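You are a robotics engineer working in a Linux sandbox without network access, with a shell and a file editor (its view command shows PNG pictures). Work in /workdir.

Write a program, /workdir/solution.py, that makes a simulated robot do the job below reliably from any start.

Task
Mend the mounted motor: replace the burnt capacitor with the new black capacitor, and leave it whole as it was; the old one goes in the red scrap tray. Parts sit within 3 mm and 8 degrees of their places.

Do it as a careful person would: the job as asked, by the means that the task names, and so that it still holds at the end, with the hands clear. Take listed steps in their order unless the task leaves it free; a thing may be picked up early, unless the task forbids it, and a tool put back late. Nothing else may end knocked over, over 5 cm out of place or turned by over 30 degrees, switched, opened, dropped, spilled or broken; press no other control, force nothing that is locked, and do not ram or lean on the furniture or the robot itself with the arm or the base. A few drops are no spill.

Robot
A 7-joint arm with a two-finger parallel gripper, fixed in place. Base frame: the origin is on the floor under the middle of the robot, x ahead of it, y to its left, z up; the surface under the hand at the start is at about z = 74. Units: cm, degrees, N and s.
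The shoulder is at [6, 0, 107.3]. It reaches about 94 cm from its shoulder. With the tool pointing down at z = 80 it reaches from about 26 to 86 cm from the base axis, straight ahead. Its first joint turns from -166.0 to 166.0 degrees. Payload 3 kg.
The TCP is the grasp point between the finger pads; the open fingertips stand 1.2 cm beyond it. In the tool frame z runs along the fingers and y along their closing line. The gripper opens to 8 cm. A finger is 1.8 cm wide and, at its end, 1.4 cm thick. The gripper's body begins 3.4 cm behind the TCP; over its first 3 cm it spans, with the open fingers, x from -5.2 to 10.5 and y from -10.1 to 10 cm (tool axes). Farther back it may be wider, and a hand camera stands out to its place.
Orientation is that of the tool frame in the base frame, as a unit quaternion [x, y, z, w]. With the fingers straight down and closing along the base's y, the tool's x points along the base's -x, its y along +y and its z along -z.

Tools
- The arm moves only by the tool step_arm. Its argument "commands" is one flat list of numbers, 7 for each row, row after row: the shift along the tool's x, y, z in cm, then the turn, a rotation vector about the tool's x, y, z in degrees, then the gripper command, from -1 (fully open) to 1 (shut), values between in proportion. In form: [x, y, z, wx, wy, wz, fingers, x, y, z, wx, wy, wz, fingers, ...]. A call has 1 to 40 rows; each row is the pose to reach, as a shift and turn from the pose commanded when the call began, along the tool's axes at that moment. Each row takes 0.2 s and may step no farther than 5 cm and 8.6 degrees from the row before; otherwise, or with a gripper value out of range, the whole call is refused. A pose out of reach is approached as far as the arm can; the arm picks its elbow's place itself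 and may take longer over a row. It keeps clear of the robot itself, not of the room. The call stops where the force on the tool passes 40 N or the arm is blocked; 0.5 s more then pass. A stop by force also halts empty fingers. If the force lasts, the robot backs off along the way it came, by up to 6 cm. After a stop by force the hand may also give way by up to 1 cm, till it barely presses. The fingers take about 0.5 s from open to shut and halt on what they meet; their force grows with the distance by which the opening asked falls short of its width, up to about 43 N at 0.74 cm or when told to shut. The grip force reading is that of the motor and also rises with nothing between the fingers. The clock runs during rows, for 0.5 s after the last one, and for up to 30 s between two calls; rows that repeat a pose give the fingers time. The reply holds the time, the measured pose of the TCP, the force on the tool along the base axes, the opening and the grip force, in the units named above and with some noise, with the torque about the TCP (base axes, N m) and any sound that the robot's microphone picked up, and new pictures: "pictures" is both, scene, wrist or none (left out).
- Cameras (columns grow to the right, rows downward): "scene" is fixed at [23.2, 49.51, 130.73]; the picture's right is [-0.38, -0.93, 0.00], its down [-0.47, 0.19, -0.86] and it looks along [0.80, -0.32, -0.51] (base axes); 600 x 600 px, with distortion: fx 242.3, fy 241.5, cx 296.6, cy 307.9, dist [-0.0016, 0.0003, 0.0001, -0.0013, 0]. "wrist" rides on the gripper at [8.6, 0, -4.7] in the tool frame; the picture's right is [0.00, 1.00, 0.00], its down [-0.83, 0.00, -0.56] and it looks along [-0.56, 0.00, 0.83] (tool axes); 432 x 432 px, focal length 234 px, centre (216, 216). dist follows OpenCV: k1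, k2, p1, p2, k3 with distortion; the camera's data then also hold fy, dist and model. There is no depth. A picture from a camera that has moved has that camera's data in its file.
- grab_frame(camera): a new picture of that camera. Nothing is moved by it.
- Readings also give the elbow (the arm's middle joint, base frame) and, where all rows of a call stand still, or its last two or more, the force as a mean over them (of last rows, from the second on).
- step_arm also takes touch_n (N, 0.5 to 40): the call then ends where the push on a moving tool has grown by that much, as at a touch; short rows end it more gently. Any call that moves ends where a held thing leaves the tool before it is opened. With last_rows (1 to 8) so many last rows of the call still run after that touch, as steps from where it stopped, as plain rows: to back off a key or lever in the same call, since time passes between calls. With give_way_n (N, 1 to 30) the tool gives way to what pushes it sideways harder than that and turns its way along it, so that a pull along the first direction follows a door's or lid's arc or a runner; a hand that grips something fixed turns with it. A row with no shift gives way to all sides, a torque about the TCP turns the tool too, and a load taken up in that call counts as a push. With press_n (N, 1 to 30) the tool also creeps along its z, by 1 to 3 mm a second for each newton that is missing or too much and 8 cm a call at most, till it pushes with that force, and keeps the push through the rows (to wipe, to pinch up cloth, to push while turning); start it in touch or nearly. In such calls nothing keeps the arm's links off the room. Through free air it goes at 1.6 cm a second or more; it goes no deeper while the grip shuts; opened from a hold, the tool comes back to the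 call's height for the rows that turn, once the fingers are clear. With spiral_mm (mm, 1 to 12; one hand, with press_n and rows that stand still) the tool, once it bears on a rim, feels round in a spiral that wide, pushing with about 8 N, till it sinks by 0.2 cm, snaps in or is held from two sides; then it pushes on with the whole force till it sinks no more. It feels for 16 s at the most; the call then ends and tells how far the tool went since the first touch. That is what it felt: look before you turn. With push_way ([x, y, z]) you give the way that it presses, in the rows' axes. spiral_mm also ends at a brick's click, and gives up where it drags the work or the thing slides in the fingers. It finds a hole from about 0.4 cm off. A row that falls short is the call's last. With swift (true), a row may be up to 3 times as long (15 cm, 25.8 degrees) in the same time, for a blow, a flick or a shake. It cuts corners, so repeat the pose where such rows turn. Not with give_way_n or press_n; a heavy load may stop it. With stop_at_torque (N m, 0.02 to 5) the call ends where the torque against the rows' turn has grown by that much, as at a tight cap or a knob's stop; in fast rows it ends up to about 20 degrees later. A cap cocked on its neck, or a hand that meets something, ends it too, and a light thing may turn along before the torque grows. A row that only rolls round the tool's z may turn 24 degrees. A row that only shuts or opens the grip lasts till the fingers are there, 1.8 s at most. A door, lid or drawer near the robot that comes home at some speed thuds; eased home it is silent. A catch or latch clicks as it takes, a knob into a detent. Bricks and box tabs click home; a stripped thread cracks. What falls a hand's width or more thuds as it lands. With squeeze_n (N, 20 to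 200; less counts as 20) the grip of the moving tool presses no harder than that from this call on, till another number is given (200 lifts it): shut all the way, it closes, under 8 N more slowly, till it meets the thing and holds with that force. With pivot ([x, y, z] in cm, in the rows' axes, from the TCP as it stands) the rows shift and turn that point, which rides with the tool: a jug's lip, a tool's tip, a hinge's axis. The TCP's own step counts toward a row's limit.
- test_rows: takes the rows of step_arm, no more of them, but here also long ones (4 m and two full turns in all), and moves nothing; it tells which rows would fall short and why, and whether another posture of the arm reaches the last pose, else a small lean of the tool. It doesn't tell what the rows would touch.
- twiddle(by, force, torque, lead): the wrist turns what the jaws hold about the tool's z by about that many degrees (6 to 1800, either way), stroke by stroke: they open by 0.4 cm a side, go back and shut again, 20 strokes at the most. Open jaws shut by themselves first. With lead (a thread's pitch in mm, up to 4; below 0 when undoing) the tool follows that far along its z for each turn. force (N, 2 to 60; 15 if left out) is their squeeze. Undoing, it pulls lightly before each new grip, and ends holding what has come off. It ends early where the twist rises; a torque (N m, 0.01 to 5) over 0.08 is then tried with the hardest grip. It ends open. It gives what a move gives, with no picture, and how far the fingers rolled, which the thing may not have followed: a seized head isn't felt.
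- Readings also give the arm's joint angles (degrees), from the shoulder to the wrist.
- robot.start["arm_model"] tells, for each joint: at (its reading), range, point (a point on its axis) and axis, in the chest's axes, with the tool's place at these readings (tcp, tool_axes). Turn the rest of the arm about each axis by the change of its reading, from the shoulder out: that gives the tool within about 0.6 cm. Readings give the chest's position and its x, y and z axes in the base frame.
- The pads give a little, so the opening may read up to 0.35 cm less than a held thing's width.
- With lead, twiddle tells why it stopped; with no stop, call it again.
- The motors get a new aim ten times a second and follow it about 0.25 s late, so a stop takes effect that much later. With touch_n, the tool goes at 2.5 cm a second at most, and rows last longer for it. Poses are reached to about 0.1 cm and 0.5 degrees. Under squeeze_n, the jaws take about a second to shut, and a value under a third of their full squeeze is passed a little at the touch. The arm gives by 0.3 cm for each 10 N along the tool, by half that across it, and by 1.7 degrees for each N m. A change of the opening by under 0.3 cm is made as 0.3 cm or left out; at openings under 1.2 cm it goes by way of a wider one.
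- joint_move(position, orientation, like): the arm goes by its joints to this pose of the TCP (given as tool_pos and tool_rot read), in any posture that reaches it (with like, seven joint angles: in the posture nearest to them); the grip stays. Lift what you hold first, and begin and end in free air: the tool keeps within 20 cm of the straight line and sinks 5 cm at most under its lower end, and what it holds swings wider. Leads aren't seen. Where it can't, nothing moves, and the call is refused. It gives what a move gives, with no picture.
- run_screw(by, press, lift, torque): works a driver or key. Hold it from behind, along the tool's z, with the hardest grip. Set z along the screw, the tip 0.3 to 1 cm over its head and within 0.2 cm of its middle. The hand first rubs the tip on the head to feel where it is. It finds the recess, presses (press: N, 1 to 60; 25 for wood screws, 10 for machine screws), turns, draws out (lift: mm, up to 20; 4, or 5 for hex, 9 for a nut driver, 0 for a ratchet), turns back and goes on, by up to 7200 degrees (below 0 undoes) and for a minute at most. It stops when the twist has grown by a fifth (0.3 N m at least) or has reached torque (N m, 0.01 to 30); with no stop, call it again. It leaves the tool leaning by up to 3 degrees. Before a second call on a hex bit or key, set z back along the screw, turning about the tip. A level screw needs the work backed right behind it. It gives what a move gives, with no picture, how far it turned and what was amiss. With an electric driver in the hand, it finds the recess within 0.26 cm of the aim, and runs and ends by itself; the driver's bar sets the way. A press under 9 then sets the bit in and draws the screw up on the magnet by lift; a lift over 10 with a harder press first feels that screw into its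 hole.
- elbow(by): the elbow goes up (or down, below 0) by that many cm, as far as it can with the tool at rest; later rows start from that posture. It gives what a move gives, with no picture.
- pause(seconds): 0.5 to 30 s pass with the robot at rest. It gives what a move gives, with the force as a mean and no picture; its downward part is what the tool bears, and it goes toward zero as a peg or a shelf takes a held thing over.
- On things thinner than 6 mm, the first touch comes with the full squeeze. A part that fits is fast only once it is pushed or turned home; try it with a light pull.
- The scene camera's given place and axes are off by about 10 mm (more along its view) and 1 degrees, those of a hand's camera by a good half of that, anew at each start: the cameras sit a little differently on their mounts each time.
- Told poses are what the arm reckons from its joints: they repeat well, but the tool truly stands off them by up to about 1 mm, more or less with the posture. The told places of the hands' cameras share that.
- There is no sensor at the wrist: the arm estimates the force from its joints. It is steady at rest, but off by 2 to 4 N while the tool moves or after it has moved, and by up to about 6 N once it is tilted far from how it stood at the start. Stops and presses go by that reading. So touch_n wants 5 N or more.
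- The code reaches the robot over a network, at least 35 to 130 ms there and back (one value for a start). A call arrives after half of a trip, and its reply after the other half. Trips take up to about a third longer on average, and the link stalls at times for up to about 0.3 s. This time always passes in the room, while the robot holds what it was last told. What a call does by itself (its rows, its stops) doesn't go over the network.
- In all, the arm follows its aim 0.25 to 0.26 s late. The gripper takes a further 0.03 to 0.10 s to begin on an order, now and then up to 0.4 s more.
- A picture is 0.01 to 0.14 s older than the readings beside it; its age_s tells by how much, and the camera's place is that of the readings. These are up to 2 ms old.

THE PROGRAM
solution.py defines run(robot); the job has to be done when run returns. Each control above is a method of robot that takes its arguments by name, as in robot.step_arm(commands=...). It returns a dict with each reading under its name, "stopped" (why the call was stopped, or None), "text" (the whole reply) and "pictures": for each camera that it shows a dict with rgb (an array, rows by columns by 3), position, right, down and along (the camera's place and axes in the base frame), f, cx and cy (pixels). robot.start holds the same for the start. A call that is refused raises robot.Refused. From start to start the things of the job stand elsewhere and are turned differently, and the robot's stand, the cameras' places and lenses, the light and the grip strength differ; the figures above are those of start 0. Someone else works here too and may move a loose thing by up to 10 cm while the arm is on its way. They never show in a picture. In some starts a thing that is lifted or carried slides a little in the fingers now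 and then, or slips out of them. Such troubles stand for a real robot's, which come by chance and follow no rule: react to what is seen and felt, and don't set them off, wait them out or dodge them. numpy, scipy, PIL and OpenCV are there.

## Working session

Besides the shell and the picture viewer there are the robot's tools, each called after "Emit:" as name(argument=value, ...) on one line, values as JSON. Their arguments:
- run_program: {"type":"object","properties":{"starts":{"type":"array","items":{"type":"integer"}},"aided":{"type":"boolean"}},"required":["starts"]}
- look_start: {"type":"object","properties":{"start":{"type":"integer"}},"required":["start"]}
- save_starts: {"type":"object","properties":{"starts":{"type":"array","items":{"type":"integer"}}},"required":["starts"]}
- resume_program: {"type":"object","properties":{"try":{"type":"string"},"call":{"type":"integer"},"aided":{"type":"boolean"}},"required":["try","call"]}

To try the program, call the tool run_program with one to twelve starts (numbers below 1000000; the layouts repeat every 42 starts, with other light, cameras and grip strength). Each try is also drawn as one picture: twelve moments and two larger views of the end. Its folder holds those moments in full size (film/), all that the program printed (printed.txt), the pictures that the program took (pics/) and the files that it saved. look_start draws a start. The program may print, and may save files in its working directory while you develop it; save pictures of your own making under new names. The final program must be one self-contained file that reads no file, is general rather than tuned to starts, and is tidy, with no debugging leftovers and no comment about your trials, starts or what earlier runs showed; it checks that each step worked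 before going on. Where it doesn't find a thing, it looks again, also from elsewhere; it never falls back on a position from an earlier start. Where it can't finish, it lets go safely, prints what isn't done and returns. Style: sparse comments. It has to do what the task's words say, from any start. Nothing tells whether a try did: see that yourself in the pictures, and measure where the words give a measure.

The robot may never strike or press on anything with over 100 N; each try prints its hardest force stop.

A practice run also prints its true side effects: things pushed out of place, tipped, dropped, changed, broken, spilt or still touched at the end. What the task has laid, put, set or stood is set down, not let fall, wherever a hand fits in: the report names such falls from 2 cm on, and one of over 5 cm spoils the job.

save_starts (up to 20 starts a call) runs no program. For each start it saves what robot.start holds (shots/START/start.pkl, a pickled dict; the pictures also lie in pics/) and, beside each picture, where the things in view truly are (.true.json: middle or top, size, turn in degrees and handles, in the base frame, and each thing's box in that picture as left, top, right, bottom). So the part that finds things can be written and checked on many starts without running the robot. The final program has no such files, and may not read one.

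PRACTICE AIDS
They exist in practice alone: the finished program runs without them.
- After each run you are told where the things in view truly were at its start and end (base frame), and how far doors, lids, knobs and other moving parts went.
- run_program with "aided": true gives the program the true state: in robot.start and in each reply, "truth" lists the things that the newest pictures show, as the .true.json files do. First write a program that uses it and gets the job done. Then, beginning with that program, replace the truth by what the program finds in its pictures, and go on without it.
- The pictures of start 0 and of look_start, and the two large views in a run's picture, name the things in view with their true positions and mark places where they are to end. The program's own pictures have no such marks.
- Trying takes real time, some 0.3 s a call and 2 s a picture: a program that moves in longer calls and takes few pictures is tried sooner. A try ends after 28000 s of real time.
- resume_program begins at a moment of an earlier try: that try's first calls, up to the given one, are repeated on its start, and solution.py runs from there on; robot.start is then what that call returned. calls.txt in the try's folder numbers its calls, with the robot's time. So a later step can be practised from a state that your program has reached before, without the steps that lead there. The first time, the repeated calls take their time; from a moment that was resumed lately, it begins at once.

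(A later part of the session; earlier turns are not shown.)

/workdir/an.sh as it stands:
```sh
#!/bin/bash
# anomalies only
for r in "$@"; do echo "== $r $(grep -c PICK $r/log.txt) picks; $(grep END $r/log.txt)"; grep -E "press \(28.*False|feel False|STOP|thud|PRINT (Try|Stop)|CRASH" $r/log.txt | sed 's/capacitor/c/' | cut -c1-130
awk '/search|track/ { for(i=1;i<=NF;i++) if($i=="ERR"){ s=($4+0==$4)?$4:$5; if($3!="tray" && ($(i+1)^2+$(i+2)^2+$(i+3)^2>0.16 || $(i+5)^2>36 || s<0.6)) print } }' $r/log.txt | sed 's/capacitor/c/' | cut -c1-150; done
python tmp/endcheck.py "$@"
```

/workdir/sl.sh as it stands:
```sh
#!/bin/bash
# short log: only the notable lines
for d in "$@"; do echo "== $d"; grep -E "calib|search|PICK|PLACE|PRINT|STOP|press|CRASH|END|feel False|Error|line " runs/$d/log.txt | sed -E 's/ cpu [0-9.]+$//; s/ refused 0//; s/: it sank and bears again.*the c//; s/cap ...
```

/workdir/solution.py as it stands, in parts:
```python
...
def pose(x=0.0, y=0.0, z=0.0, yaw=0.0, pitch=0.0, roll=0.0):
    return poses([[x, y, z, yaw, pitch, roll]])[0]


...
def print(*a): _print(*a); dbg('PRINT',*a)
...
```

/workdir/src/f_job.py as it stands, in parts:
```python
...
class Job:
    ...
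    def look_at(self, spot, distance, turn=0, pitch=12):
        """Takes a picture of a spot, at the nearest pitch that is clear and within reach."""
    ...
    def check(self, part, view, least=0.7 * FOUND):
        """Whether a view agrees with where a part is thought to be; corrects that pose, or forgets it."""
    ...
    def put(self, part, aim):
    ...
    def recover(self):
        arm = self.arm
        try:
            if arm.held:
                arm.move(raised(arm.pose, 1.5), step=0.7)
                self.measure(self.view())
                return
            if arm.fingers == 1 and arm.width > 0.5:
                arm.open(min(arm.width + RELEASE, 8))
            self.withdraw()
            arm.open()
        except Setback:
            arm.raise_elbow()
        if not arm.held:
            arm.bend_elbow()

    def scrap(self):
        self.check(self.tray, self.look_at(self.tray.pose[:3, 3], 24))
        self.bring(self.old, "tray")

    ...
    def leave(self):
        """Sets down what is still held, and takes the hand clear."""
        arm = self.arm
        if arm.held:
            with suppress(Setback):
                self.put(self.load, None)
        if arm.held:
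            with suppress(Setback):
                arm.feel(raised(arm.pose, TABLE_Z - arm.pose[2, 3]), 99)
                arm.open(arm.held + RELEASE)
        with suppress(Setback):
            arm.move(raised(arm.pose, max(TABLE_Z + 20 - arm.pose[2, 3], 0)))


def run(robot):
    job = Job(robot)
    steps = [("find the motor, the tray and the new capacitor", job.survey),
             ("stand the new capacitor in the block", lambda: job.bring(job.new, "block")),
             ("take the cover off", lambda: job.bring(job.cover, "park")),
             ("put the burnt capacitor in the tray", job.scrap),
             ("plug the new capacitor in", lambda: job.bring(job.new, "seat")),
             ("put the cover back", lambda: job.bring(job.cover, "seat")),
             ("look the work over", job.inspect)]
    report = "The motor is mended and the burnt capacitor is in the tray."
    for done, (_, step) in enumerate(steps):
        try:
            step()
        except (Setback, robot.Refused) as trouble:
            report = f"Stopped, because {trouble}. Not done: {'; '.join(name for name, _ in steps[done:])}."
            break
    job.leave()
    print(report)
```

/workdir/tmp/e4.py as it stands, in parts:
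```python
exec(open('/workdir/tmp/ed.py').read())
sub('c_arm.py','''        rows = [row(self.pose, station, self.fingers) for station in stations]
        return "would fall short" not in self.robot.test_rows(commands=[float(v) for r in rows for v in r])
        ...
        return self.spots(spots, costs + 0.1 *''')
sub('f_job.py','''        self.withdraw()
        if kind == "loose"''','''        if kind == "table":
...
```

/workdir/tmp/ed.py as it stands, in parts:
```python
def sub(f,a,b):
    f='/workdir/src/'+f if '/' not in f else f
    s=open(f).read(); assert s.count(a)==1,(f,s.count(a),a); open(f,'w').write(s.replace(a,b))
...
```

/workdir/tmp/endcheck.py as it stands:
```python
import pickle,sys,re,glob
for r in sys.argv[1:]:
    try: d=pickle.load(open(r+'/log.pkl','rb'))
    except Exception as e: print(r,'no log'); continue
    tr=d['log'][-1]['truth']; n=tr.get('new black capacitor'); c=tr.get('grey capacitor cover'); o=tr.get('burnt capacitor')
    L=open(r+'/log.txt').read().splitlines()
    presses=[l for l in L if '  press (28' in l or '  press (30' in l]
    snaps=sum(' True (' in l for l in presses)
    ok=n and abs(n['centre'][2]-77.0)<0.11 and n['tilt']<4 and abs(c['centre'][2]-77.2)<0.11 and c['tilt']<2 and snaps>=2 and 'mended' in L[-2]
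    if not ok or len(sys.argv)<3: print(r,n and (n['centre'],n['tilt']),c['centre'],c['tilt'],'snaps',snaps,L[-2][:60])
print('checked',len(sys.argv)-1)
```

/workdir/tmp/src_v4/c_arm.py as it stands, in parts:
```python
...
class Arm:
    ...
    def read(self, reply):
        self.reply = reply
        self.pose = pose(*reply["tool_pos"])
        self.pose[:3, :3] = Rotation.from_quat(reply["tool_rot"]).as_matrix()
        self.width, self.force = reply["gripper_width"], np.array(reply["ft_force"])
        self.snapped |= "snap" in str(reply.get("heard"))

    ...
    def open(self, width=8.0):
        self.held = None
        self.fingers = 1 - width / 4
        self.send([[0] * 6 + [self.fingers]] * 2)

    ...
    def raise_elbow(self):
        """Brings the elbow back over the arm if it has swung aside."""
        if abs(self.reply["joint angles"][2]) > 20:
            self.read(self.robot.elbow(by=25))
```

Emit:
run_program(starts=[146,147,149,150,151,152,153,154,155,156,157,168], aided=true)

```text
start 146: the program ran to its end; ended at 317 s after 207 calls; force stops 0; side effects: none; picture: runs/062_start146/film.png
truly, at the start (base frame, cm): new black capacitor middle [44.0, 18.2, 75.0], turned -116.0 degrees; grey capacitor cover middle [60.7, 34.0, 77.2], turned -90.0 degrees; scrap tray top [56.8, 47.0, 74.4], turned -70.0 degrees; red scrap tray middle [56.8, 47.0, 75.5], turned -70.0 degrees
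truly, at the end (base frame, cm): grey capacitor cover middle [60.7, 34.0, 77.2], turned -90.0 degrees; burnt capacitor middle [58.1, 46.6, 75.4], turned -101.0 degrees; scrap tray top [56.9, 47.1, 74.4], turned -70.0 degrees; red scrap tray middle [56.9, 47.1, 75.5], turned -70.0 degrees; leaflet middle [84.4, 35.7, 87.3], turned -95.0 degrees; green plug middle [54.3, 10.1, 74.6], turned 90.0 degrees; green lead middle [66.2, 10.1, 74.3]; brown plug middle [54.3, 5.9, 74.6], turned 90.0 degrees; brown lead middle [66.2, 5.9, 74.3]; green plug middle [78.1, 10.1, 74.6], turned 90.0 degrees; yellow plug middle [54.3, 1.7, 74.6], turned 90.0 degrees; brown plug middle [78.1, 5.9, 74.6], turned 90.0 degrees; yellow lead middle [66.2, 1.6, 74.3]; yellow plug middle [78.1, 1.7, 74.6], turned 90.0 degrees; blue plug middle [54.3, -2.5, 74.6], turned 90.0 degrees; blue lead middle [66.2, -2.6, 74.3]
The motor is mended and the burnt capacitor is in the tray.

start 147: the program ran to its end; ended at 323 s after 216 calls; force stops 0; side effects: none; picture: runs/062_start147/film.png
truly, at the start (base frame, cm): new black capacitor middle [51.5, 30.0, 75.0], turned -100.0 degrees; grey capacitor cover middle [70.7, 29.0, 77.2], turned -90.0 degrees; scrap tray top [72.7, 40.7, 74.4], turned -87.0 degrees; green plug middle [64.3, 5.1, 74.6], turned 90.0 degrees; brown plug middle [64.3, 0.9, 74.6], turned 90.0 degrees; yellow plug middle [64.3, -3.3, 74.6], turned 90.0 degrees; blue plug middle [64.3, -7.5, 74.6], turned 90.0 degrees; green lead middle [76.2, 5.1, 74.3]; brown lead middle [76.2, 0.9, 74.3]; yellow lead middle [76.2, -3.4, 74.3]; blue lead middle [76.2, -7.5, 74.3]
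truly, at the end (base frame, cm): grey capacitor cover middle [70.7, 29.0, 77.2], turned -90.0 degrees; burnt capacitor middle [71.8, 40.6, 75.4], turned -86.0 degrees; scrap tray top [72.7, 40.7, 74.4], turned -87.0 degrees; red scrap tray middle [72.7, 40.7, 75.5], turned -87.0 degrees; green plug middle [64.3, 5.1, 74.6], turned 90.0 degrees; green lead middle [76.2, 5.1, 74.3]; brown plug middle [64.3, 0.9, 74.6], turned 90.0 degrees; brown lead middle [76.2, 0.9, 74.3]; green plug middle [88.1, 5.1, 74.6], turned 90.0 degrees; leaflet middle [101.6, 43.8, 87.3], turned -92.0 degrees; yellow plug middle [64.3, -3.3, 74.6], turned 90.0 degrees; brown plug middle [88.1, 0.9, 74.6], turned 90.0 degrees; yellow lead middle [76.2, -3.4, 74.3]; yellow plug middle [88.1, -3.3, 74.6], turned 90.0 degrees; blue plug middle [64.3, -7.5, 74.6], turned 90.0 degrees; blue lead middle [76.2, -7.5, 74.3]
Trying again: the arm was held up on its way.
The motor is mended and the burnt capacitor is in the tray.

start 149: the program ran to its end; ended at 339 s after 229 calls; force stops 0; side effects: none; picture: runs/062_start149/film.png
truly, at the start (base frame, cm): new black capacitor middle [52.7, 25.7, 75.0], turned -94.0 degrees; grey capacitor cover middle [60.7, 29.0, 77.2], turned -90.0 degrees; scrap tray top [58.3, 44.2, 74.4], turned -57.0 degrees; green plug middle [54.3, 5.1, 74.6], turned 90.0 degrees; brown plug middle [54.3, 0.9, 74.6], turned 90.0 degrees; red scrap tray middle [58.3, 44.2, 75.5], turned -57.0 degrees; green lead middle [66.2, 5.1, 74.3]; yellow plug middle [54.3, -3.3, 74.6], turned 90.0 degrees; brown lead middle [66.2, 0.9, 74.3]
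truly, at the end (base frame, cm): grey capacitor cover middle [60.7, 29.0, 77.2], turned -90.0 degrees; burnt capacitor middle [57.4, 44.1, 75.4], turned -78.0 degrees; scrap tray top [58.4, 44.3, 74.4], turned -57.0 degrees; red scrap tray middle [58.4, 44.3, 75.5], turned -57.0 degrees; leaflet middle [88.1, 39.1, 87.3], turned -82.0 degrees; green plug middle [54.3, 5.1, 74.6], turned 90.0 degrees; green lead middle [66.2, 5.1, 74.3]; brown plug middle [54.3, 0.9, 74.6], turned 90.0 degrees; brown lead middle [66.2, 0.9, 74.3]; green plug middle [78.1, 5.1, 74.6], turned 90.0 degrees; yellow plug middle [54.3, -3.3, 74.6], turned 90.0 degrees; yellow lead middle [66.2, -3.4, 74.3]; brown plug middle [78.1, 0.9, 74.6], turned 90.0 degrees; yellow plug middle [78.1, -3.3, 74.6], turned 90.0 degrees; blue plug middle [54.3, -7.5, 74.6], turned 90.0 degrees; blue lead middle [66.2, -7.5, 74.3]
The motor is mended and the burnt capacitor is in the tray.

start 150: the program ran to its end; ended at 480 s after 325 calls; force stops 0; side effects: none; picture: runs/062_start150/film.png
truly, at the start (base frame, cm): new black capacitor middle [62.7, 5.2, 75.0], turned -70.0 degrees; grey capacitor cover middle [70.7, 24.0, 77.2], turned -90.0 degrees; scrap tray top [51.0, 26.6, 74.4], turned -162.0 degrees; red scrap tray middle [51.0, 26.6, 75.5], turned -162.0 degrees
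truly, at the end (base frame, cm): grey capacitor cover middle [70.7, 24.0, 77.2], turned -90.0 degrees; burnt capacitor middle [51.9, 26.5, 75.4], turned -101.0 degrees; scrap tray top [51.0, 26.6, 74.4], turned -162.0 degrees; red scrap tray middle [51.0, 26.6, 75.5], turned -162.0 degrees; green plug middle [64.3, 0.1, 74.6], turned 90.0 degrees; green lead middle [76.2, 0.1, 74.3]; leaflet middle [101.2, 29.8, 87.3], turned -92.0 degrees; brown plug middle [64.3, -4.1, 74.6], turned 90.0 degrees; brown lead middle [76.2, -4.1, 74.3]; green plug middle [88.1, 0.1, 74.6], turned 90.0 degrees; yellow plug middle [64.3, -8.3, 74.6], turned 90.0 degrees; brown plug middle [88.1, -4.1, 74.6], turned 90.0 degrees; yellow lead middle [76.2, -8.4, 74.3]; yellow plug middle [88.1, -8.3, 74.6], turned 90.0 degrees; blue plug middle [64.3, -12.5, 74.6], turned 90.0 degrees; blue lead middle [76.2, -12.5, 74.3]
Trying again: the new capacitor is not where it was.
Trying again: the part slipped out of the fingers.
Trying again: the part slipped out of the fingers.
The motor is mended and the burnt capacitor is in the tray.

start 151: the program ran to its end; ended at 643 s after 440 calls; force stops 0; side effects: none; picture: runs/062_start151/film.png
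truly, at the start (base frame, cm): new black capacitor middle [70.1, 12.9, 75.0], turned 111.0 degrees; grey capacitor cover middle [60.7, 24.0, 77.2], turned -90.0 degrees; scrap tray top [62.9, 40.3, 74.4], turned -104.0 degrees; red scrap tray middle [62.9, 40.3, 75.5], turned -104.0 degrees; green plug middle [54.3, 0.1, 74.6], turned 90.0 degrees
truly, at the end (base frame, cm): grey capacitor cover middle [60.7, 24.0, 77.2], turned -90.0 degrees; burnt capacitor middle [64.1, 40.8, 75.4], turned -73.0 degrees; scrap tray top [62.9, 40.4, 74.4], turned -104.0 degrees; red scrap tray middle [62.9, 40.4, 75.5], turned -104.0 degrees; leaflet middle [87.4, 28.4, 87.3], turned -93.0 degrees; green plug middle [54.3, 0.1, 74.6], turned 90.0 degrees; green lead middle [66.2, 0.1, 74.3]; brown plug middle [54.3, -4.1, 74.6], turned 90.0 degrees; brown lead middle [66.2, -4.1, 74.3]; green plug middle [78.1, 0.1, 74.6], turned 90.0 degrees; brown plug middle [78.1, -4.1, 74.6], turned 90.0 degrees; yellow plug middle [54.3, -8.3, 74.6], turned 90.0 degrees; yellow lead middle [66.2, -8.4, 74.3]; yellow plug middle [78.1, -8.3, 74.6], turned 90.0 degrees; blue plug middle [54.3, -12.5, 74.6], turned 90.0 degrees; blue lead middle [66.2, -12.5, 74.3]
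Trying again: the part slipped out of the fingers.
Trying again: the part slipped out of the fingers.
Trying again: the part slipped out of the fingers.
Trying again: the part slipped out of the fingers.
Trying again: the part slipped out of the fingers.
The motor is mended and the burnt capacitor is in the tray.

start 152: the program ran to its end; ended at 377 s after 243 calls; force stops 0; side effects: none; picture: runs/062_start152/film.png
truly, at the start (base frame, cm): new black capacitor middle [54.9, 14.9, 75.0], turned -8.0 degrees; grey capacitor cover middle [60.7, 34.0, 77.2], turned -90.0 degrees; scrap tray top [44.0, 38.6, 74.4], turned 143.0 degrees; red scrap tray middle [44.0, 38.6, 75.5], turned 143.0 degrees
truly, at the end (base frame, cm): grey capacitor cover middle [60.7, 34.0, 77.2], turned -90.0 degrees; burnt capacitor middle [44.4, 38.7, 75.4], turned -99.0 degrees; scrap tray top [44.0, 38.6, 74.4], turned 143.0 degrees; red scrap tray middle [44.0, 38.6, 75.5], turned 143.0 degrees; leaflet middle [87.6, 36.0, 87.3], turned -100.0 degrees; green plug middle [54.3, 10.1, 74.6], turned 90.0 degrees; green lead middle [66.2, 10.1, 74.3]; brown lead middle [66.2, 5.9, 74.3]; green plug middle [78.1, 10.1, 74.6], turned 90.0 degrees; brown plug middle [78.1, 5.9, 74.6], turned 90.0 degrees
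Trying again: the new capacitor is not where it was.
The motor is mended and the burnt capacitor is in the tray.

start 153: the program ran to its end; ended at 302 s after 201 calls; force stops 0; side effects: none; picture: runs/062_start153/film.png
truly, at the start (base frame, cm): new black capacitor middle [48.9, 12.6, 75.0], turned 95.0 degrees; grey capacitor cover middle [60.7, 29.0, 77.2], turned -90.0 degrees; scrap tray top [54.2, 44.1, 74.4], turned -114.0 degrees; red scrap tray middle [54.2, 44.1, 75.5], turned -114.0 degrees
truly, at the end (base frame, cm): grey capacitor cover middle [60.7, 29.0, 77.2], turned -90.0 degrees; burnt capacitor middle [52.8, 43.9, 75.4], turned -82.0 degrees; scrap tray top [54.3, 44.1, 74.4], turned -114.0 degrees; red scrap tray middle [54.3, 44.1, 75.5], turned -114.0 degrees; leaflet middle [88.1, 30.5, 87.3], turned -86.0 degrees; green plug middle [54.3, 5.1, 74.6], turned 90.0 degrees; green lead middle [66.2, 5.1, 74.3]; brown plug middle [54.3, 0.9, 74.6], turned 90.0 degrees; brown lead middle [66.2, 0.9, 74.3]; green plug middle [78.1, 5.1, 74.6], turned 90.0 degrees; yellow plug middle [54.3, -3.3, 74.6], turned 90.0 degrees; yellow lead middle [66.2, -3.4, 74.3]; brown plug middle [78.1, 0.9, 74.6], turned 90.0 degrees; yellow plug middle [78.1, -3.3, 74.6], turned 90.0 degrees; blue plug middle [54.3, -7.5, 74.6], turned 90.0 degrees; blue lead middle [66.2, -7.6, 74.3]
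Trying again: the cover is not where it was.
The motor is mended and the burnt capacitor is in the tray.

start 154: the program ran to its end; ended at 288 s after 207 calls; force stops 0; side effects: none; picture: runs/062_start154/film.png
truly, at the start (base frame, cm): new black capacitor middle [54.7, 20.4, 75.0], turned -145.0 degrees; grey capacitor cover middle [70.7, 24.0, 77.2], turned -90.0 degrees; scrap tray top [69.9, 41.7, 74.4], turned -103.0 degrees
truly, at the end (base frame, cm): grey capacitor cover middle [70.7, 24.0, 77.2], turned -90.0 degrees; burnt capacitor middle [69.0, 42.1, 75.4], turned -103.0 degrees; scrap tray top [70.0, 41.8, 74.4], turned -103.0 degrees; leaflet middle [93.1, 32.3, 87.3], turned -82.0 degrees; red scrap tray middle [70.0, 41.8, 75.5], turned -103.0 degrees; green plug middle [64.3, 0.1, 74.6], turned 90.0 degrees; green lead middle [76.2, 0.1, 74.3]; brown plug middle [64.3, -4.1, 74.6], turned 90.0 degrees; brown lead middle [76.2, -4.1, 74.3]; green plug middle [88.1, 0.1, 74.6], turned 90.0 degrees; yellow plug middle [64.3, -8.3, 74.6], turned 90.0 degrees; brown plug middle [88.1, -4.1, 74.6], turned 90.0 degrees; yellow lead middle [76.2, -8.4, 74.3]; yellow plug middle [88.1, -8.3, 74.6], turned 90.0 degrees; blue plug middle [64.3, -12.5, 74.6], turned 90.0 degrees; blue lead middle [76.2, -12.5, 74.3]
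The motor is mended and the burnt capacitor is in the tray.

start 155: the program ran to its end; ended at 313 s after 208 calls; force stops 0; side effects: none; picture: runs/062_start155/film.png
truly, at the start (base frame, cm): new black capacitor middle [75.8, 14.8, 75.0], turned -113.0 degrees; grey capacitor cover middle [70.7, 29.0, 77.2], turned -90.0 degrees; scrap tray top [68.6, 41.2, 74.4], turned -113.0 degrees
truly, at the end (base frame, cm): grey capacitor cover middle [70.7, 29.0, 77.2], turned -90.0 degrees; burnt capacitor middle [67.7, 41.1, 75.4], turned -84.0 degrees; scrap tray top [68.6, 41.2, 74.4], turned -113.0 degrees; red scrap tray middle [68.6, 41.2, 75.5], turned -113.0 degrees; leaflet middle [98.6, 40.2, 87.3], turned -84.0 degrees; green plug middle [64.3, 5.1, 74.6], turned 90.0 degrees; green lead middle [76.2, 5.1, 74.3]; brown plug middle [64.3, 0.9, 74.6], turned 90.0 degrees; brown lead middle [76.2, 0.9, 74.3]; green plug middle [88.1, 5.1, 74.6], turned 90.0 degrees; yellow plug middle [64.3, -3.3, 74.6], turned 90.0 degrees; brown plug middle [88.1, 0.9, 74.6], turned 90.0 degrees; yellow lead middle [76.2, -3.4, 74.3]; yellow plug middle [88.1, -3.3, 74.6], turned 90.0 degrees; blue plug middle [64.3, -7.5, 74.6], turned 90.0 degrees; blue lead middle [76.2, -7.5, 74.3]
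The motor is mended and the burnt capacitor is in the tray.

start 156: the program ran to its end; ended at 324 s after 207 calls; force stops 0; side effects: none; picture: runs/062_start156/film.png
truly, at the start (base frame, cm): new black capacitor middle [53.6, 38.2, 75.0], turned -72.0 degrees; grey capacitor cover middle [65.7, 29.0, 77.2], turned -90.0 degrees; scrap tray top [69.8, 40.5, 74.4], turned -83.0 degrees
truly, at the end (base frame, cm): grey capacitor cover middle [65.7, 29.0, 77.2], turned -90.0 degrees; burnt capacitor middle [68.6, 40.4, 75.4], turned -81.0 degrees; scrap tray top [69.8, 40.5, 74.4], turned -83.0 degrees; red scrap tray middle [69.8, 40.5, 75.5], turned -83.0 degrees; leaflet middle [92.4, 42.5, 87.3], turned -79.0 degrees; green plug middle [59.3, 5.1, 74.6], turned 90.0 degrees; green lead middle [71.2, 5.1, 74.3]; brown plug middle [59.3, 0.9, 74.6], turned 90.0 degrees; brown lead middle [71.2, 0.9, 74.3]; green plug middle [83.1, 5.1, 74.6], turned 90.0 degrees; yellow plug middle [59.3, -3.3, 74.6], turned 90.0 degrees; brown plug middle [83.1, 0.9, 74.6], turned 90.0 degrees; yellow lead middle [71.2, -3.4, 74.3]; yellow plug middle [83.1, -3.3, 74.6], turned 90.0 degrees; blue plug middle [59.3, -7.5, 74.6], turned 90.0 degrees; blue lead middle [71.2, -7.5, 74.3]
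The motor is mended and the burnt capacitor is in the tray.

start 157: the program ran to its end; ended at 313 s after 216 calls; force stops 0; side effects: none; picture: runs/062_start157/film.png
truly, at the start (base frame, cm): new black capacitor middle [56.0, 35.8, 75.0], turned -7.0 degrees; grey capacitor cover middle [65.7, 34.0, 77.2], turned -90.0 degrees; scrap tray top [67.5, 44.8, 74.4], turned -86.0 degrees; green plug middle [59.3, 10.1, 74.6], turned 90.0 degrees; brown plug middle [59.3, 5.9, 74.6], turned 90.0 degrees; yellow plug middle [59.3, 1.7, 74.6], turned 90.0 degrees; blue plug middle [59.3, -2.5, 74.6], turned 90.0 degrees; green lead middle [71.2, 10.1, 74.3]; brown lead middle [71.2, 5.9, 74.3]; yellow lead middle [71.2, 1.6, 74.3]; blue lead middle [71.2, -2.6, 74.3]
truly, at the end (base frame, cm): grey capacitor cover middle [65.7, 34.0, 77.2], turned -90.0 degrees; burnt capacitor middle [66.4, 44.7, 75.4], turned -87.0 degrees; scrap tray top [67.5, 44.8, 74.4], turned -86.0 degrees; red scrap tray middle [67.5, 44.8, 75.5], turned -86.0 degrees; green plug middle [59.3, 10.1, 74.6], turned 90.0 degrees; green lead middle [71.2, 10.1, 74.3]; leaflet middle [97.4, 40.0, 87.3], turned -87.0 degrees; brown plug middle [59.3, 5.9, 74.6], turned 90.0 degrees; brown lead middle [71.2, 5.9, 74.3]; green plug middle [83.1, 10.1, 74.6], turned 90.0 degrees; yellow plug middle [59.3, 1.7, 74.6], turned 90.0 degrees; brown plug middle [83.1, 5.9, 74.6], turned 90.0 degrees; yellow lead middle [71.2, 1.6, 74.3]; yellow plug middle [83.1, 1.7, 74.6], turned 90.0 degrees; blue plug middle [59.3, -2.5, 74.6], turned 90.0 degrees; blue lead middle [71.2, -2.6, 74.3]
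The motor is mended and the burnt capacitor is in the tray.

start 168: the program ran to its end; ended at 302 s after 204 calls; force stops 0; side effects: none; picture: runs/062_start168/film.png
truly, at the start (base frame, cm): new black capacitor middle [67.9, 17.1, 75.0], turned -90.0 degrees; grey capacitor cover middle [60.7, 34.0, 77.2], turned -90.0 degrees; scrap tray top [64.4, 48.1, 74.4], turned -79.0 degrees; green plug middle [54.3, 10.1, 74.6], turned 90.0 degrees; brown plug middle [54.3, 5.9, 74.6], turned 90.0 degrees; red scrap tray middle [64.4, 48.1, 75.5], turned -79.0 degrees; yellow plug middle [54.3, 1.7, 74.6], turned 90.0 degrees
truly, at the end (base frame, cm): grey capacitor cover middle [60.7, 34.0, 77.2], turned -90.0 degrees; burnt capacitor middle [63.3, 48.0, 75.4], turned -78.0 degrees; scrap tray top [64.4, 48.1, 74.4], turned -79.0 degrees; red scrap tray middle [64.4, 48.1, 75.5], turned -79.0 degrees; green lead middle [66.2, 10.1, 74.3]; leaflet middle [89.5, 49.1, 87.3], turned -100.0 degrees; brown lead middle [66.2, 5.9, 74.3]; green plug middle [78.1, 10.1, 74.6], turned 90.0 degrees; brown plug middle [78.1, 5.9, 74.6], turned 90.0 degrees; yellow plug middle [78.1, 1.7, 74.6], turned 90.0 degrees
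The motor is mended and the burnt capacitor is in the tray.
```

```bash
cd /workdir && ./an.sh runs/062_*
```

```text
== runs/062_start146 6 picks;  317.0 END cpu 63
 248.4   press (28,) {'spiral_mm': 3} False (0.02 -0.11 4.53|-0.0 1.3 2.2) [1.0, 1.8, -5.3] 3: it sank and bears again, or is held
== runs/062_start147 6 picks;  322.9 END cpu 70
 169.4 PRINT Trying again: the arm was held up on its way.
 318.2   track burnt c 0.59 (0.58 11.60 1.40|yaw 4.4 tilt 90.0 roll 0.0) d 0.03 1.4 ERR 0.02 0.02 -0.06 tilt 0.0 v 47
== runs/062_start149 6 picks;  338.7 END cpu 70
 271.4   press (28,) {'spiral_mm': 3} False (-0.05 0.09 4.72|0.4 -1.5 -1.8) [-1.2, 0.6, 1.7] 3: it sank and bears again, or is hel
== runs/062_start150 10 picks;  479.6 END cpu 124
  51.5 PRINT Trying again: the new c is not where it was.
 151.4 PRINT Trying again: the part slipped out of the fingers.
 323.7 PRINT Trying again: the part slipped out of the fingers.
  51.5   track new c -0.11 (31.28 -5.55 1.01|yaw 48.7 tilt 92.0 roll -0.4) d 41.90 29.1 ERR 41.06 5.20 -0.06 tilt 2.0 v 11
 364.6   track new c 0.59 (-3.02 -13.38 3.86|yaw 0.8 tilt 7.0 roll 7.0) d 0.80 6.8 ERR 0.05 0.17 -0.36 tilt 5.0 v 55
 364.6   track new c 0.69 (-2.94 -13.32 3.92|yaw -0.5 tilt 11.2 roll 11.2) d 1.08 11.0 ERR 0.14 0.26 -0.30 tilt 9.2 v 55
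 374.2   track new c 0.66 (-2.97 -12.26 3.60|yaw 0.6 tilt 6.5 roll 6.5) d 0.54 6.6 ERR -0.00 0.09 -0.43 tilt 4.5 v 57
 374.2   track new c 0.49 (-2.98 -12.15 3.83|yaw -1.0 tilt 15.9 roll 15.9) d 1.47 16.1 ERR 0.01 0.27 -0.18 tilt 13.9 v 57
 456.2   track cover 0.54 (0.19 0.00 4.77|yaw -0.3 tilt 8.2 roll 0.1) d 1.28 7.8 ERR 0.19 -0.11 -0.31 tilt 7.2 v 69
== runs/062_start151 14 picks;  643.0 END cpu 157
 143.9 PRINT Trying again: the part slipped out of the fingers.
 297.6 PRINT Trying again: the part slipped out of the fingers.
 375.4 PRINT Trying again: the part slipped out of the fingers.
 452.9 PRINT Trying again: the part slipped out of the fingers.
 506.9   feel False left 1.64 (-3.90 -12.47 4.14|1.2 -35.2 -0.1) [-1.4, -1.0, 3.4] 3: the force on the tool changed by as much as 
 574.1 PRINT Trying again: the part slipped out of the fingers.
  61.5   track new c 1.44 (-12.97 -17.92 2.72|yaw 179.8 tilt 96.5 roll -0.0) d 0.14 6.6 ERR 0.30 -0.02 -0.17 tilt 6.5 v 10
  61.5   track new c 1.43 (-12.96 -17.92 2.71|yaw 179.8 tilt 97.1 roll -0.1) d 0.64 7.1 ERR 0.31 -0.02 -0.19 tilt 7.1 v 10
  61.5   track new c 1.44 (-12.97 -17.92 2.72|yaw 179.8 tilt 96.5 roll -0.0) d 1.36 6.5 ERR 0.30 -0.02 -0.17 tilt 6.5 v 10
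  68.8   track new c 0.90 (-15.00 -11.99 1.89|yaw -178.6 tilt 100.1 roll -0.2) d 0.06 1.3 ERR 0.18 0.01 -0.18 tilt 6.1 v 11
  68.8   track new c 0.89 (-14.99 -12.01 1.89|yaw -180.0 tilt 100.3 roll 0.2) d 0.81 0.0 ERR 0.19 -0.00 -0.18 tilt 6.3 v 11
 416.6   track new c 1.29 (-16.92 -20.95 2.87|yaw 0.5 tilt 91.8 roll -0.7) d 1.00 8.0 ERR 0.14 0.06 0.04 tilt -7.2 v 58
 416.6   track new c 1.29 (-16.92 -20.95 2.87|yaw 0.5 tilt 91.9 roll -0.7) d 1.69 7.9 ERR 0.14 0.06 0.04 tilt -7.1 v 58
== runs/062_start152 7 picks;  377.2 END cpu 84
  55.7 PRINT Trying again: the new c is not where it was.
 173.2   feel False left 1.59 (-3.47 -12.50 4.50|0.5 -36.8 1.0) [0.5, -0.1, 3.3] 3: the force on the tool changed by as much as wa
  55.7   track new c -0.15 (-4.11 -14.55 1.03|yaw -6.6 tilt 90.7 roll 0.2) d 5.33 88.7 ERR -6.26 4.28 0.10 tilt 0.7 v 11
== runs/062_start153 6 picks;  301.9 END cpu 68
  64.4   feel False left 1.69 (-3.80 -12.47 4.99|-1.6 -38.7 -1.5) [1.1, -2.9, 4.5] 3: the force on the tool changed by as much as 
 208.5   press (28,) {'spiral_mm': 3} False (-0.05 -0.05 4.42|-0.1 -0.6 1.7) [2.5, 0.1, -4.0] 3: it sank and bears again, or is he
 228.2 PRINT Trying again: the cover is not where it was.
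 228.2   track cover -0.57 (-8.60 2.04 2.43|yaw -0.6 tilt 0.0 roll 0.0) d 1.41 0.4 ERR -1.97 5.51 0.05 tilt 0.0 v 34
== runs/062_start154 6 picks;  287.7 END cpu 59
== runs/062_start155 6 picks;  312.7 END cpu 63
== runs/062_start156 6 picks;  323.9 END cpu 65
== runs/062_start157 6 picks;  313.4 END cpu 76
== runs/062_start168 6 picks;  301.5 END cpu 63
checked 12
```

```bash
cd /workdir && W=150 ./sl.sh 062_start151; grep -n "carried\|slipped" runs/062_start151/log.txt | cut -c1-130; cat runs/062_start151/printed.txt | tail -12
```

```text
== 062_start151
  16.3 calib (0.01 0.28 1.20|0.2 0.6 -0.5) (60.74 24.08 73.85|-0.1 0.0 0.0) 124 [('grey c cover', [60.7, 24.0, 77.2], -90.0)]
  16.3 search tray 1.20 (1.98 16.33 1.65|yaw 76.5 tilt 0.0 roll 0.0) ERR -0.15 0.11 1.10 tilt 0.0 v 7
  16.3 search new c 1.89 (9.83 -11.01 1.01|yaw -158.8 tilt 90.0 roll 0.1) ERR 0.04 0.00 -0.15 tilt -0.0 v 7
  16.3 PICK new c block hand (8.91 -11.36 2.49|21.2 -24.0 -0.1) off [ 1.49 -0.   -0.99] w 3.8 5.6
  50.5 PLACE new c table (-13.00 -18.00 1.15|yaw -180.0 tilt 90.0 roll 0.0) hand (-14.01 -17.97 2.64|0.0 -24.0 -0.0)
  61.5 PLACE new c table (-15.00 -12.00 1.40|yaw -180.0 tilt 100.0 roll 0.0) hand (-15.89 -11.99 3.08|0.5 -20.7 -0.2)
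  84.3 PICK new c block hand (-14.07 -11.94 1.77|-1.6 52.1 -0.0) off [0.62 0.   0.93] w 3.8 5.6
 100.0 PLACE new c block (-3.00 -12.50 2.60|yaw 180.0 tilt 2.0 roll 0.0) hand (-3.65 -12.55 3.54|-0.0 -36.0 -0.0)
 126.0 PICK cover park hand (-0.00 0.00 4.09|0.0 0.0 0.0) off [0.   0.   0.94] w 5.6 7.3999999999999995
 141.5 PLACE cover park (-9.50 3.00 2.50|yaw 0.0 tilt 0.0 roll 0.0) hand (-9.50 2.95 3.46|0.0 0.0 0.0)
 143.9 PRINT Trying again: the part slipped out of the fingers.
 154.8 search cover 0.79 (-0.10 0.03 3.35|yaw 0.2 tilt 3.3 roll 1.2) ERR -0.06 0.11 -0.10 tilt 3.3 v 24
 178.1 search cover 0.85 (-0.05 -0.01 3.38|yaw -0.2 tilt 0.5 roll -0.1) ERR -0.00 0.07 -0.07 tilt 0.5 v 27
 178.1 PICK cover park hand (-0.05 -0.01 4.32|-0.2 -0.5 -0.1) off [0.   0.   0.94] w 5.6 7.3999999999999995
 206.0 PLACE cover park (-9.50 3.00 2.50|yaw 0.0 tilt 0.0 roll 0.0) hand (-9.54 3.00 3.53|0.0 0.0 0.0)
 228.9 PICK burnt c tray hand (-0.00 0.00 4.33|0.0 0.0 0.0) off [0.   0.   0.93] w 3.8 5.6
 242.0 PLACE burnt c tray (2.05 16.24 2.78|yaw 15.9 tilt 24.0 roll 0.0) hand (2.46 16.31 3.65|15.9 24.0 -0.0)
 269.0 search burnt c 1.20 (3.79 16.92 1.46|yaw -163.5 tilt 87.3 roll 0.8) ERR 0.03 0.07 -0.11 tilt -2.7 v 40
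 269.0 PICK new c seat hand (-3.10 -12.46 3.53|-0.6 0.0 -0.0) off [0.   0.   0.93] w 3.8 5.6
 294.8 PLACE new c seat (-0.00 0.00 3.40|yaw 180.0 tilt 0.0 roll 0.0) hand (-0.05 -0.02 4.26|-0.0 0.0 0.0)
 297.6 PRINT Trying again: the part slipped out of the fingers.
 309.1 search new c 1.46 (-1.63 -5.75 1.24|yaw -88.3 tilt 80.3 roll 0.1) ERR 0.02 0.09 -0.18 tilt -0.7 v 45
 309.1 PICK new c seat hand (-1.63 -5.85 1.85|91.7 -9.7 -0.1) off [0.62 0.   0.  ] w 3.8 5.6
 335.5 PLACE new c table (-13.00 -18.00 1.15|yaw -180.0 tilt 90.0 roll 0.0) hand (-13.04 -18.04 1.74|0.0 -0.0 -0.0)
 356.0 PICK new c seat hand (-12.51 -17.93 1.77|1.1 48.0 -0.0) off [0.62 0.   0.6 ] w 3.8 5.6
 371.7 PLACE new c block (-3.00 -12.50 2.59|yaw 180.0 tilt 7.0 roll 0.0) hand (-3.55 -12.44 3.26|-0.0 -35.0 -0.0)
 375.4 PRINT Trying again: the part slipped out of the fingers.
 388.1 search new c 1.09 (-15.55 -17.56 1.51|yaw -56.9 tilt 179.6 roll -0.1) ERR 0.07 0.04 -0.09 tilt -0.4 v 55
 388.1 PICK new c seat hand (-15.21 -18.08 2.11|-57.0 52.4 -0.1) off [-0.62  0.   -0.6 ] w 3.8 5.6
 411.5 PLACE new c table (-17.00 -21.00 1.40|yaw 0.0 tilt 100.0 roll 0.0) hand (-17.52 -21.00 2.10|-0.0 -28.0 -0.0)
 432.3 PICK new c seat hand (-16.10 -20.90 1.77|0.7 52.1 0.0) off [-0.62  0.    0.93] w 3.8 5.6
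 447.1 PLACE new c block (-3.00 -12.50 2.60|yaw 0.0 tilt 2.0 roll 0.0) hand (-3.56 -12.52 3.57|0.0 -36.0 0.0)
 452.9 PRINT Trying again: the part slipped out of the fingers.
 467.4 search new c 1.72 (-7.92 -16.20 1.01|yaw 162.3 tilt 90.0 roll -0.1) ERR 0.07 0.03 -0.14 tilt 0.0 v 65
 467.4 PICK new c seat hand (-7.60 -16.30 1.93|-17.5 48.0 0.2) off [ 0.92 -0.    0.33] w 3.8 5.6
 492.5 PLACE new c block (-3.00 -12.50 2.59|yaw 180.0 tilt 7.0 roll 0.0) hand (-3.92 -12.42 3.10|-0.0 -35.0 -0.0)
 506.9   feel False left 1.64 (-3.90 -12.47 4.14|1.2 -35.2 -0.1) [-1.4, -1.0, 3.4] 3: the force on the tool changed by as much as was asked; th 
 510.5   press (10,) {'spiral_mm': 4} False (-3.79 -12.61 3.34|1.2 -36.1 -0.1) [-1.2, -0.3, 2.1] 3 
 520.2 PICK new c seat hand (-2.98 -12.50 3.53|0.9 0.0 0.0) off [0.   0.   0.93] w 3.8 5.6
 533.8 PLACE new c seat (-0.00 0.00 3.40|yaw 180.0 tilt 0.0 roll 0.0) hand (0.04 -0.01 4.31|-0.0 0.0 0.0)
 549.9   press (28,) {'spiral_mm': 3} True (0.14 -0.02 4.31|-0.0 1.6 -0.1) [-0.7, 0.2, 2.6] 3 snap
 556.3 PICK cover seat hand (-9.50 3.04 3.44|-0.3 0.0 0.0) off [0.   0.   0.94] w 5.6 7.3999999999999995
 571.5 PLACE cover seat (-0.00 0.00 3.15|yaw 0.0 tilt 0.0 roll 0.0) hand (0.00 -0.01 4.07|0.0 0.0 0.0)
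 574.1 PRINT Trying again: the part slipped out of the fingers.
 584.8 search cover 1.38 (-12.64 7.64 2.40|yaw -6.3 tilt 0.0 roll -0.0) ERR 0.01 0.04 -0.05 tilt 0.0 v 82
 584.8 PICK cover seat hand (-12.64 7.64 3.34|-6.3 0.0 -0.0) off [0.   0.   0.94] w 5.6 7.3999999999999995
 609.3 PLACE cover seat (-0.00 0.00 3.15|yaw 0.0 tilt 0.0 roll 0.0) hand (-0.03 -0.05 4.09|0.0 0.0 0.0)
 629.0   press (28,) {'spiral_mm': 3} True (-0.00 -0.08 4.14|0.3 -0.3 -0.2) [-0.9, -0.5, 1.2] 3 snap
 643.0 PRINT The motor is mended and the burnt c is in the tray.
 643.0 END
13:  61.5   carried (-14.01 -17.94 4.34|0.2 -24.1 -0.1) bottom 1.7
18:  68.8   carried (-15.88 -12.01 3.55|0.1 -20.5 -0.2) bottom 0.5
34: 106.2   carried (-3.62 -12.50 5.16|-0.0 -36.1 0.0) bottom 1.7
50: 143.9 PRINT Trying again: the part slipped out of the fingers.
59: 212.6   carried (-9.51 2.98 8.93|0.4 -0.0 0.1) bottom 5.4
75: 250.3   carried (2.50 16.26 6.98|15.8 24.4 -0.1) bottom 3.7
90: 297.6 PRINT Trying again: the part slipped out of the fingers.
98: 343.8   carried (-13.02 -18.08 3.52|0.2 0.1 0.1) bottom 1.8
112: 375.4 PRINT Trying again: the part slipped out of the fingers.
120: 416.6   carried (-17.52 -20.97 3.36|0.4 -28.0 -0.4) bottom 1.2
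136: 452.9 PRINT Trying again: the part slipped out of the fingers.
144: 497.1   carried (-3.89 -12.50 4.76|0.1 -34.9 -0.1) bottom 1.7
160: 540.6   carried (0.02 0.03 6.21|-0.1 0.0 0.0) bottom 2.7
175: 574.1 PRINT Trying again: the part slipped out of the fingers.
183: 618.0   carried (-0.01 -0.03 8.79|0.2 0.5 -0.3) bottom 5.3
Trying again: the part slipped out of the fingers.
Trying again: the part slipped out of the fingers.
Trying again: the part slipped out of the fingers.
Trying again: the part slipped out of the fingers.
Trying again: the part slipped out of the fingers.
The motor is mended and the burnt capacitor is in the tray.
```

```bash
cd /workdir && awk '$1>140 && $1<200' runs/062_start147/log.txt | cut -c1-170; grep -n " 16[0-9]\.\| 17[0-2]\." runs/062_start147/calls.txt | cut -c1-220 | head -20
```

```text
 143.1   feel True left 0.08 (-9.49 3.02 4.21|-0.9 -0.2 0.3) [1.0, 2.0, 0.7]  
 145.5   feel True left 0.62 (-9.34 3.03 3.31|-0.4 -0.3 0.2) [0.6, 1.0, 0.4] 9: the force on the tool changed by as much as was asked; th 
 147.7     letgo 1.26
 147.7     letgo 0.28
 147.7     letgo 0.29
 152.5   track cover 1.16 (-9.38 3.01 2.41|yaw 0.2 tilt 0.0 roll 0.0) d 0.12 0.2 ERR 0.11 -0.00 0.05 tilt 0.0 v 23
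 155.8   track tray 1.06 (1.84 11.64 1.56|yaw 93.1 tilt 0.0 roll 0.0) d 0.01 0.1 ERR -0.07 -0.08 1.10 tilt 0.0 v 24
 155.8 PICK burnt capacitor tray hand (0.00 0.00 4.33|0.0 0.0 0.0) off [0.   0.   0.93] w 3.8 5.6 refused 0 cpu 0.2
 161.5   track burnt capacitor 0.82 (-0.07 0.01 3.40|yaw 0.5 tilt 0.0 roll 0.0) d 0.08 0.5 ERR 0.01 -0.00 -0.11 tilt 0.0 v 25
 163.3   track burnt capacitor 0.98 (-0.02 0.00 3.40|yaw -0.2 tilt 0.0 roll 0.0) d 0.02 0.2 ERR 0.06 -0.01 -0.11 tilt 0.0 v 26
 166.1   feel True left 0.06 (-0.02 0.03 4.38|0.3 0.1 0.1) [-0.4, 0.9, 0.4]  
 167.5   shut 3.8 [33.0, 51.3, -10.8, 85.4, 12.2, 44.6, 17.6]
 169.4 PRINT Trying again: the arm was held up on its way.
 170.8   heard pop
 170.8 PLACE burnt capacitor tray (1.84 11.64 2.69|yaw 3.1 tilt 24.0 roll 0.0) hand (1.43 11.62 3.58|3.1 -24.0 0.0) cpu 0.0
 177.1   carried (1.39 11.57 7.09|3.0 -23.9 0.4) bottom 3.9
 177.1   track burnt capacitor 1.34 (1.93 11.59 6.11|yaw 3.0 tilt 24.0 roll -0.0) d 0.14 0.0 ERR 0.20 -0.02 -0.16 tilt -1.0 v 27
 177.1   track tray 0.57 (1.87 11.72 1.56|yaw 92.7 tilt 0.0 roll 0.0) d 0.09 0.4 ERR -0.04 0.00 1.10 tilt 0.0 v 27
 181.0   feel True left 0.04 (1.30 11.62 4.48|3.1 -24.3 0.1) [0.0, 2.8, 1.2]  
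 183.3   feel True left 0.56 (1.40 11.62 3.54|3.4 -24.2 0.4) [0.1, 0.9, 2.5] 9: the force on the tool changed by as much as was asked; th 
 185.8     letgo 0.12
 185.8     letgo -0.34
 185.8     letgo -0.57
 197.2 search burnt capacitor 0.92 (0.60 11.57 1.42|yaw -177.0 tilt 89.7 roll -0.7) ERR 0.04 -0.03 -0.04 tilt -0.3 v 31 cpu 10.8
115:115 160.5 s step_arm
116:116 161.5 s step_arm
117:117 161.7 s grab_frame
118:118 163.3 s step_arm
119:119 163.4 s grab_frame
120:120 166.1 s step_arm
121:121 167.5 s step_arm
122:122 169.4 s step_arm
123:123 170.8 s step_arm
124:124 171.1 s test_rows
```

```bash
cd /workdir && cp -r src tmp/src_v5 && python - <<'P'
exec(open('tmp/ed.py').read())
sub('c_arm.py','''        if abs(self.reply["joint angles"][2]) > 20:
            self.read(self.robot.elbow(by=25))''','''        if abs(self.reply["joint angles"][2]) > 20:
            with suppress(self.robot.Refused):
                self.read(self.robot.elbow(by=25))''')
sub('f_job.py','''        self.check(self.tray, self.look_at(self.tray.pose[:3, 3], 24))
        self.bring''','''        with suppress(Setback):
            self.check(self.tray, self.look_at(self.tray.pose[:3, 3], 24))
        self.bring''')
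sub('f_job.py','''        if arm.held:
            with suppress(Setback):
                self.put(self.load, None)''','''        if arm.held and self.tray.pose is not None:
            with suppress(Setback, self.robot.Refused):
                self.put(self.load, None)''')
sub('f_job.py','''        except (Setback, robot.Refused) as trouble:''','''        except Exception as trouble:''')
P
./build.sh final && python - <<'P'
import ast,collections,re
src=open('/workdir/solution.py').read(); t=ast.parse(src)
used=collections.Counter()
for n in ast.walk(t):
    if isinstance(n,ast.Name) and isinstance(n.ctx,ast.Load): used[n.id]+=1
    if isinstance(n,ast.Attribute) and isinstance(n.ctx,ast.Load): used[n.attr]+=1
for n in ast.walk(t):
    if isinstance(n,(ast.FunctionDef,ast.ClassDef)) and not used[n.name] and not n.name.startswith('__'): print('unused def',n.name)
    if isinstance(n,ast.Attribute) and isinstance(n.ctx,ast.Store) and not used[n.attr]: print('unused attr',n.attr)
    if isinstance(n,(ast.Import,ast.ImportFrom)):
        for a in n.names:
            if not used[a.asname or a.name]: print('unused import',a.name)
    if isinstance(n,ast.FunctionDef):
        loads={m.id for m in ast.walk(n) if isinstance(m,ast.Name) and isinstance(m.ctx,ast.Load)}
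        for m in ast.walk(n):
            if isinstance(m,ast.Name) and isinstance(m.ctx,ast.Store) and m.id not in loads and m.id!='_': print('unused local',n.name,m.id)
        for a in n.args.args:
            if a.arg not in loads and a.arg!='self': print('unused arg',n.name,a.arg)
for n in t.body:
    if isinstance(n,ast.Assign):
        for m in ast.walk(n):
            if isinstance(m,ast.Name) and isinstance(m.ctx,ast.Store) and not used[m.id]: print('unused const',m.id)
print('max line',max(map(len,src.splitlines())),sum(len(l)>130 for l in src.splitlines()))
print([l.strip() for l in src.splitlines() if l.strip().startswith('#')])
print(re.findall(r'truth|open\(.*[\'"]|pickle|dbg|sleep',src))
P
awk 'length>130 {print FILENAME": "FNR": "$0}' src/*.py
```

```text
1412 lines
unused arg red body
unused def run
max line 144 14
['# The print on both broad faces of a capacitor, in cells of half a millimetre.', '# Wood grows warmer in the shade; allowing for that, it has no paleness.', '# Looks at the bench: x, y, distance, yaw and pitch.', "# How far a held part may be off, along and about the tool's axes.", '# What fails twice in one hold is set down, to be taken afresh.']
[]
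src/b3_parts.py: 92:             faces += patch(np.array([cut / 4 - x, cut / 4 - y, side * z]), [2 * x - cut / 2, 0, 0], [0, 2 * y - cut / 2, 0], [0, 0, side])
src/b3_parts.py: 138:         plate, tray = ((near > 0) & (near == view.nearness([known[name]] if name in known else [], 0.12)) for name in ("plate", "tray 0"))
src/b3_parts.py: 186:         weight = (one * other < 0) + 0.5 * ramp(np.minimum(one, other), 0.05 * self.distance, 0.25 * self.distance) * (edges[:, 11] != 0)
src/b3_parts.py: 291:     heat = sum(lookup(blur(e.sharp[..., 0].clip(-0.1), 0.5 * part.half.mean() * e.scale), e.view.project(spots)) for e in evidence)
src/b3_parts.py: 320:     old = Part("burnt capacitor", (1.0, 1.9, 1.5), 0.15, brown, ("motor", "hub", "new", "cover", "block"), fallen, 3.4, 0.9, printed=0.5)
src/b3_parts.py: 321:     cover = Part("cover", (2.0, 2.8, 2.35), 0.65, grey, ("motor", "hub", "shaft", "socket", "flange"), (UPRIGHT, *fallen), 3.15, hollow=0.7)
src/d_room.py: 5:                ([-5.3, -2.2, -10], [-2.8, 2.2, -4.3], 1.0), ([2.8, -0.7, -11], [9, 0.7, -6.5], 1.4), ([-5, -5, -26], [5, 5, -12], 2.5)]
src/d_room.py: 7:     pieces += [(box(tool, low, high), spacing) for low, high, spacing in extents] + [(box(LENS, [-1.7, -1.7, -4], [1.7, 1.7, 0]), 1.0)]
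src/d_room.py: 93:             middle = hand(*(A[:2, 3] + B[:2, 3]) / 2 + bend * aside, (A[2, 3] + B[2, 3]) / 2, *(wrist_angles(A) + wrist_angles(B)) / 2)
src/e_plan.py: 7:     turns = poses(grid([0], [0], [0], [0, 180], [0], [0]))[:, None] @ poses(grid([0], [0], [0], [0], range(0, 360, 2), [0])) @ DOWN
src/e_plan.py: 96:         return self.spots(spots, norm(spots - [-4, 0, 0], axis=1) + 15 * by_block + 8 * (from_line(spots, np.zeros(3), tray) < 5.5), 25)
src/e_plan.py: 112:             yield Goal("seat", part, bench, part.bottom(bench @ pose(z=part.seat)), [0, 0, 0], level, level, priced([0, 180], 0, 0.01))
src/f_job.py: 136:             if score > 0.5 * FOUND and (score < 1.8 * FOUND or norm(place[:2, 3] - spot[:2]) > 8 or part is self.cover and lean_of(place) > 10):
src/f_job.py: 286:             places = [tool @ inv(self.grasp) for tool in (down, view.tool @ pose(y=RELEASE / 2), view.tool @ pose(y=-RELEASE / 2))]
```

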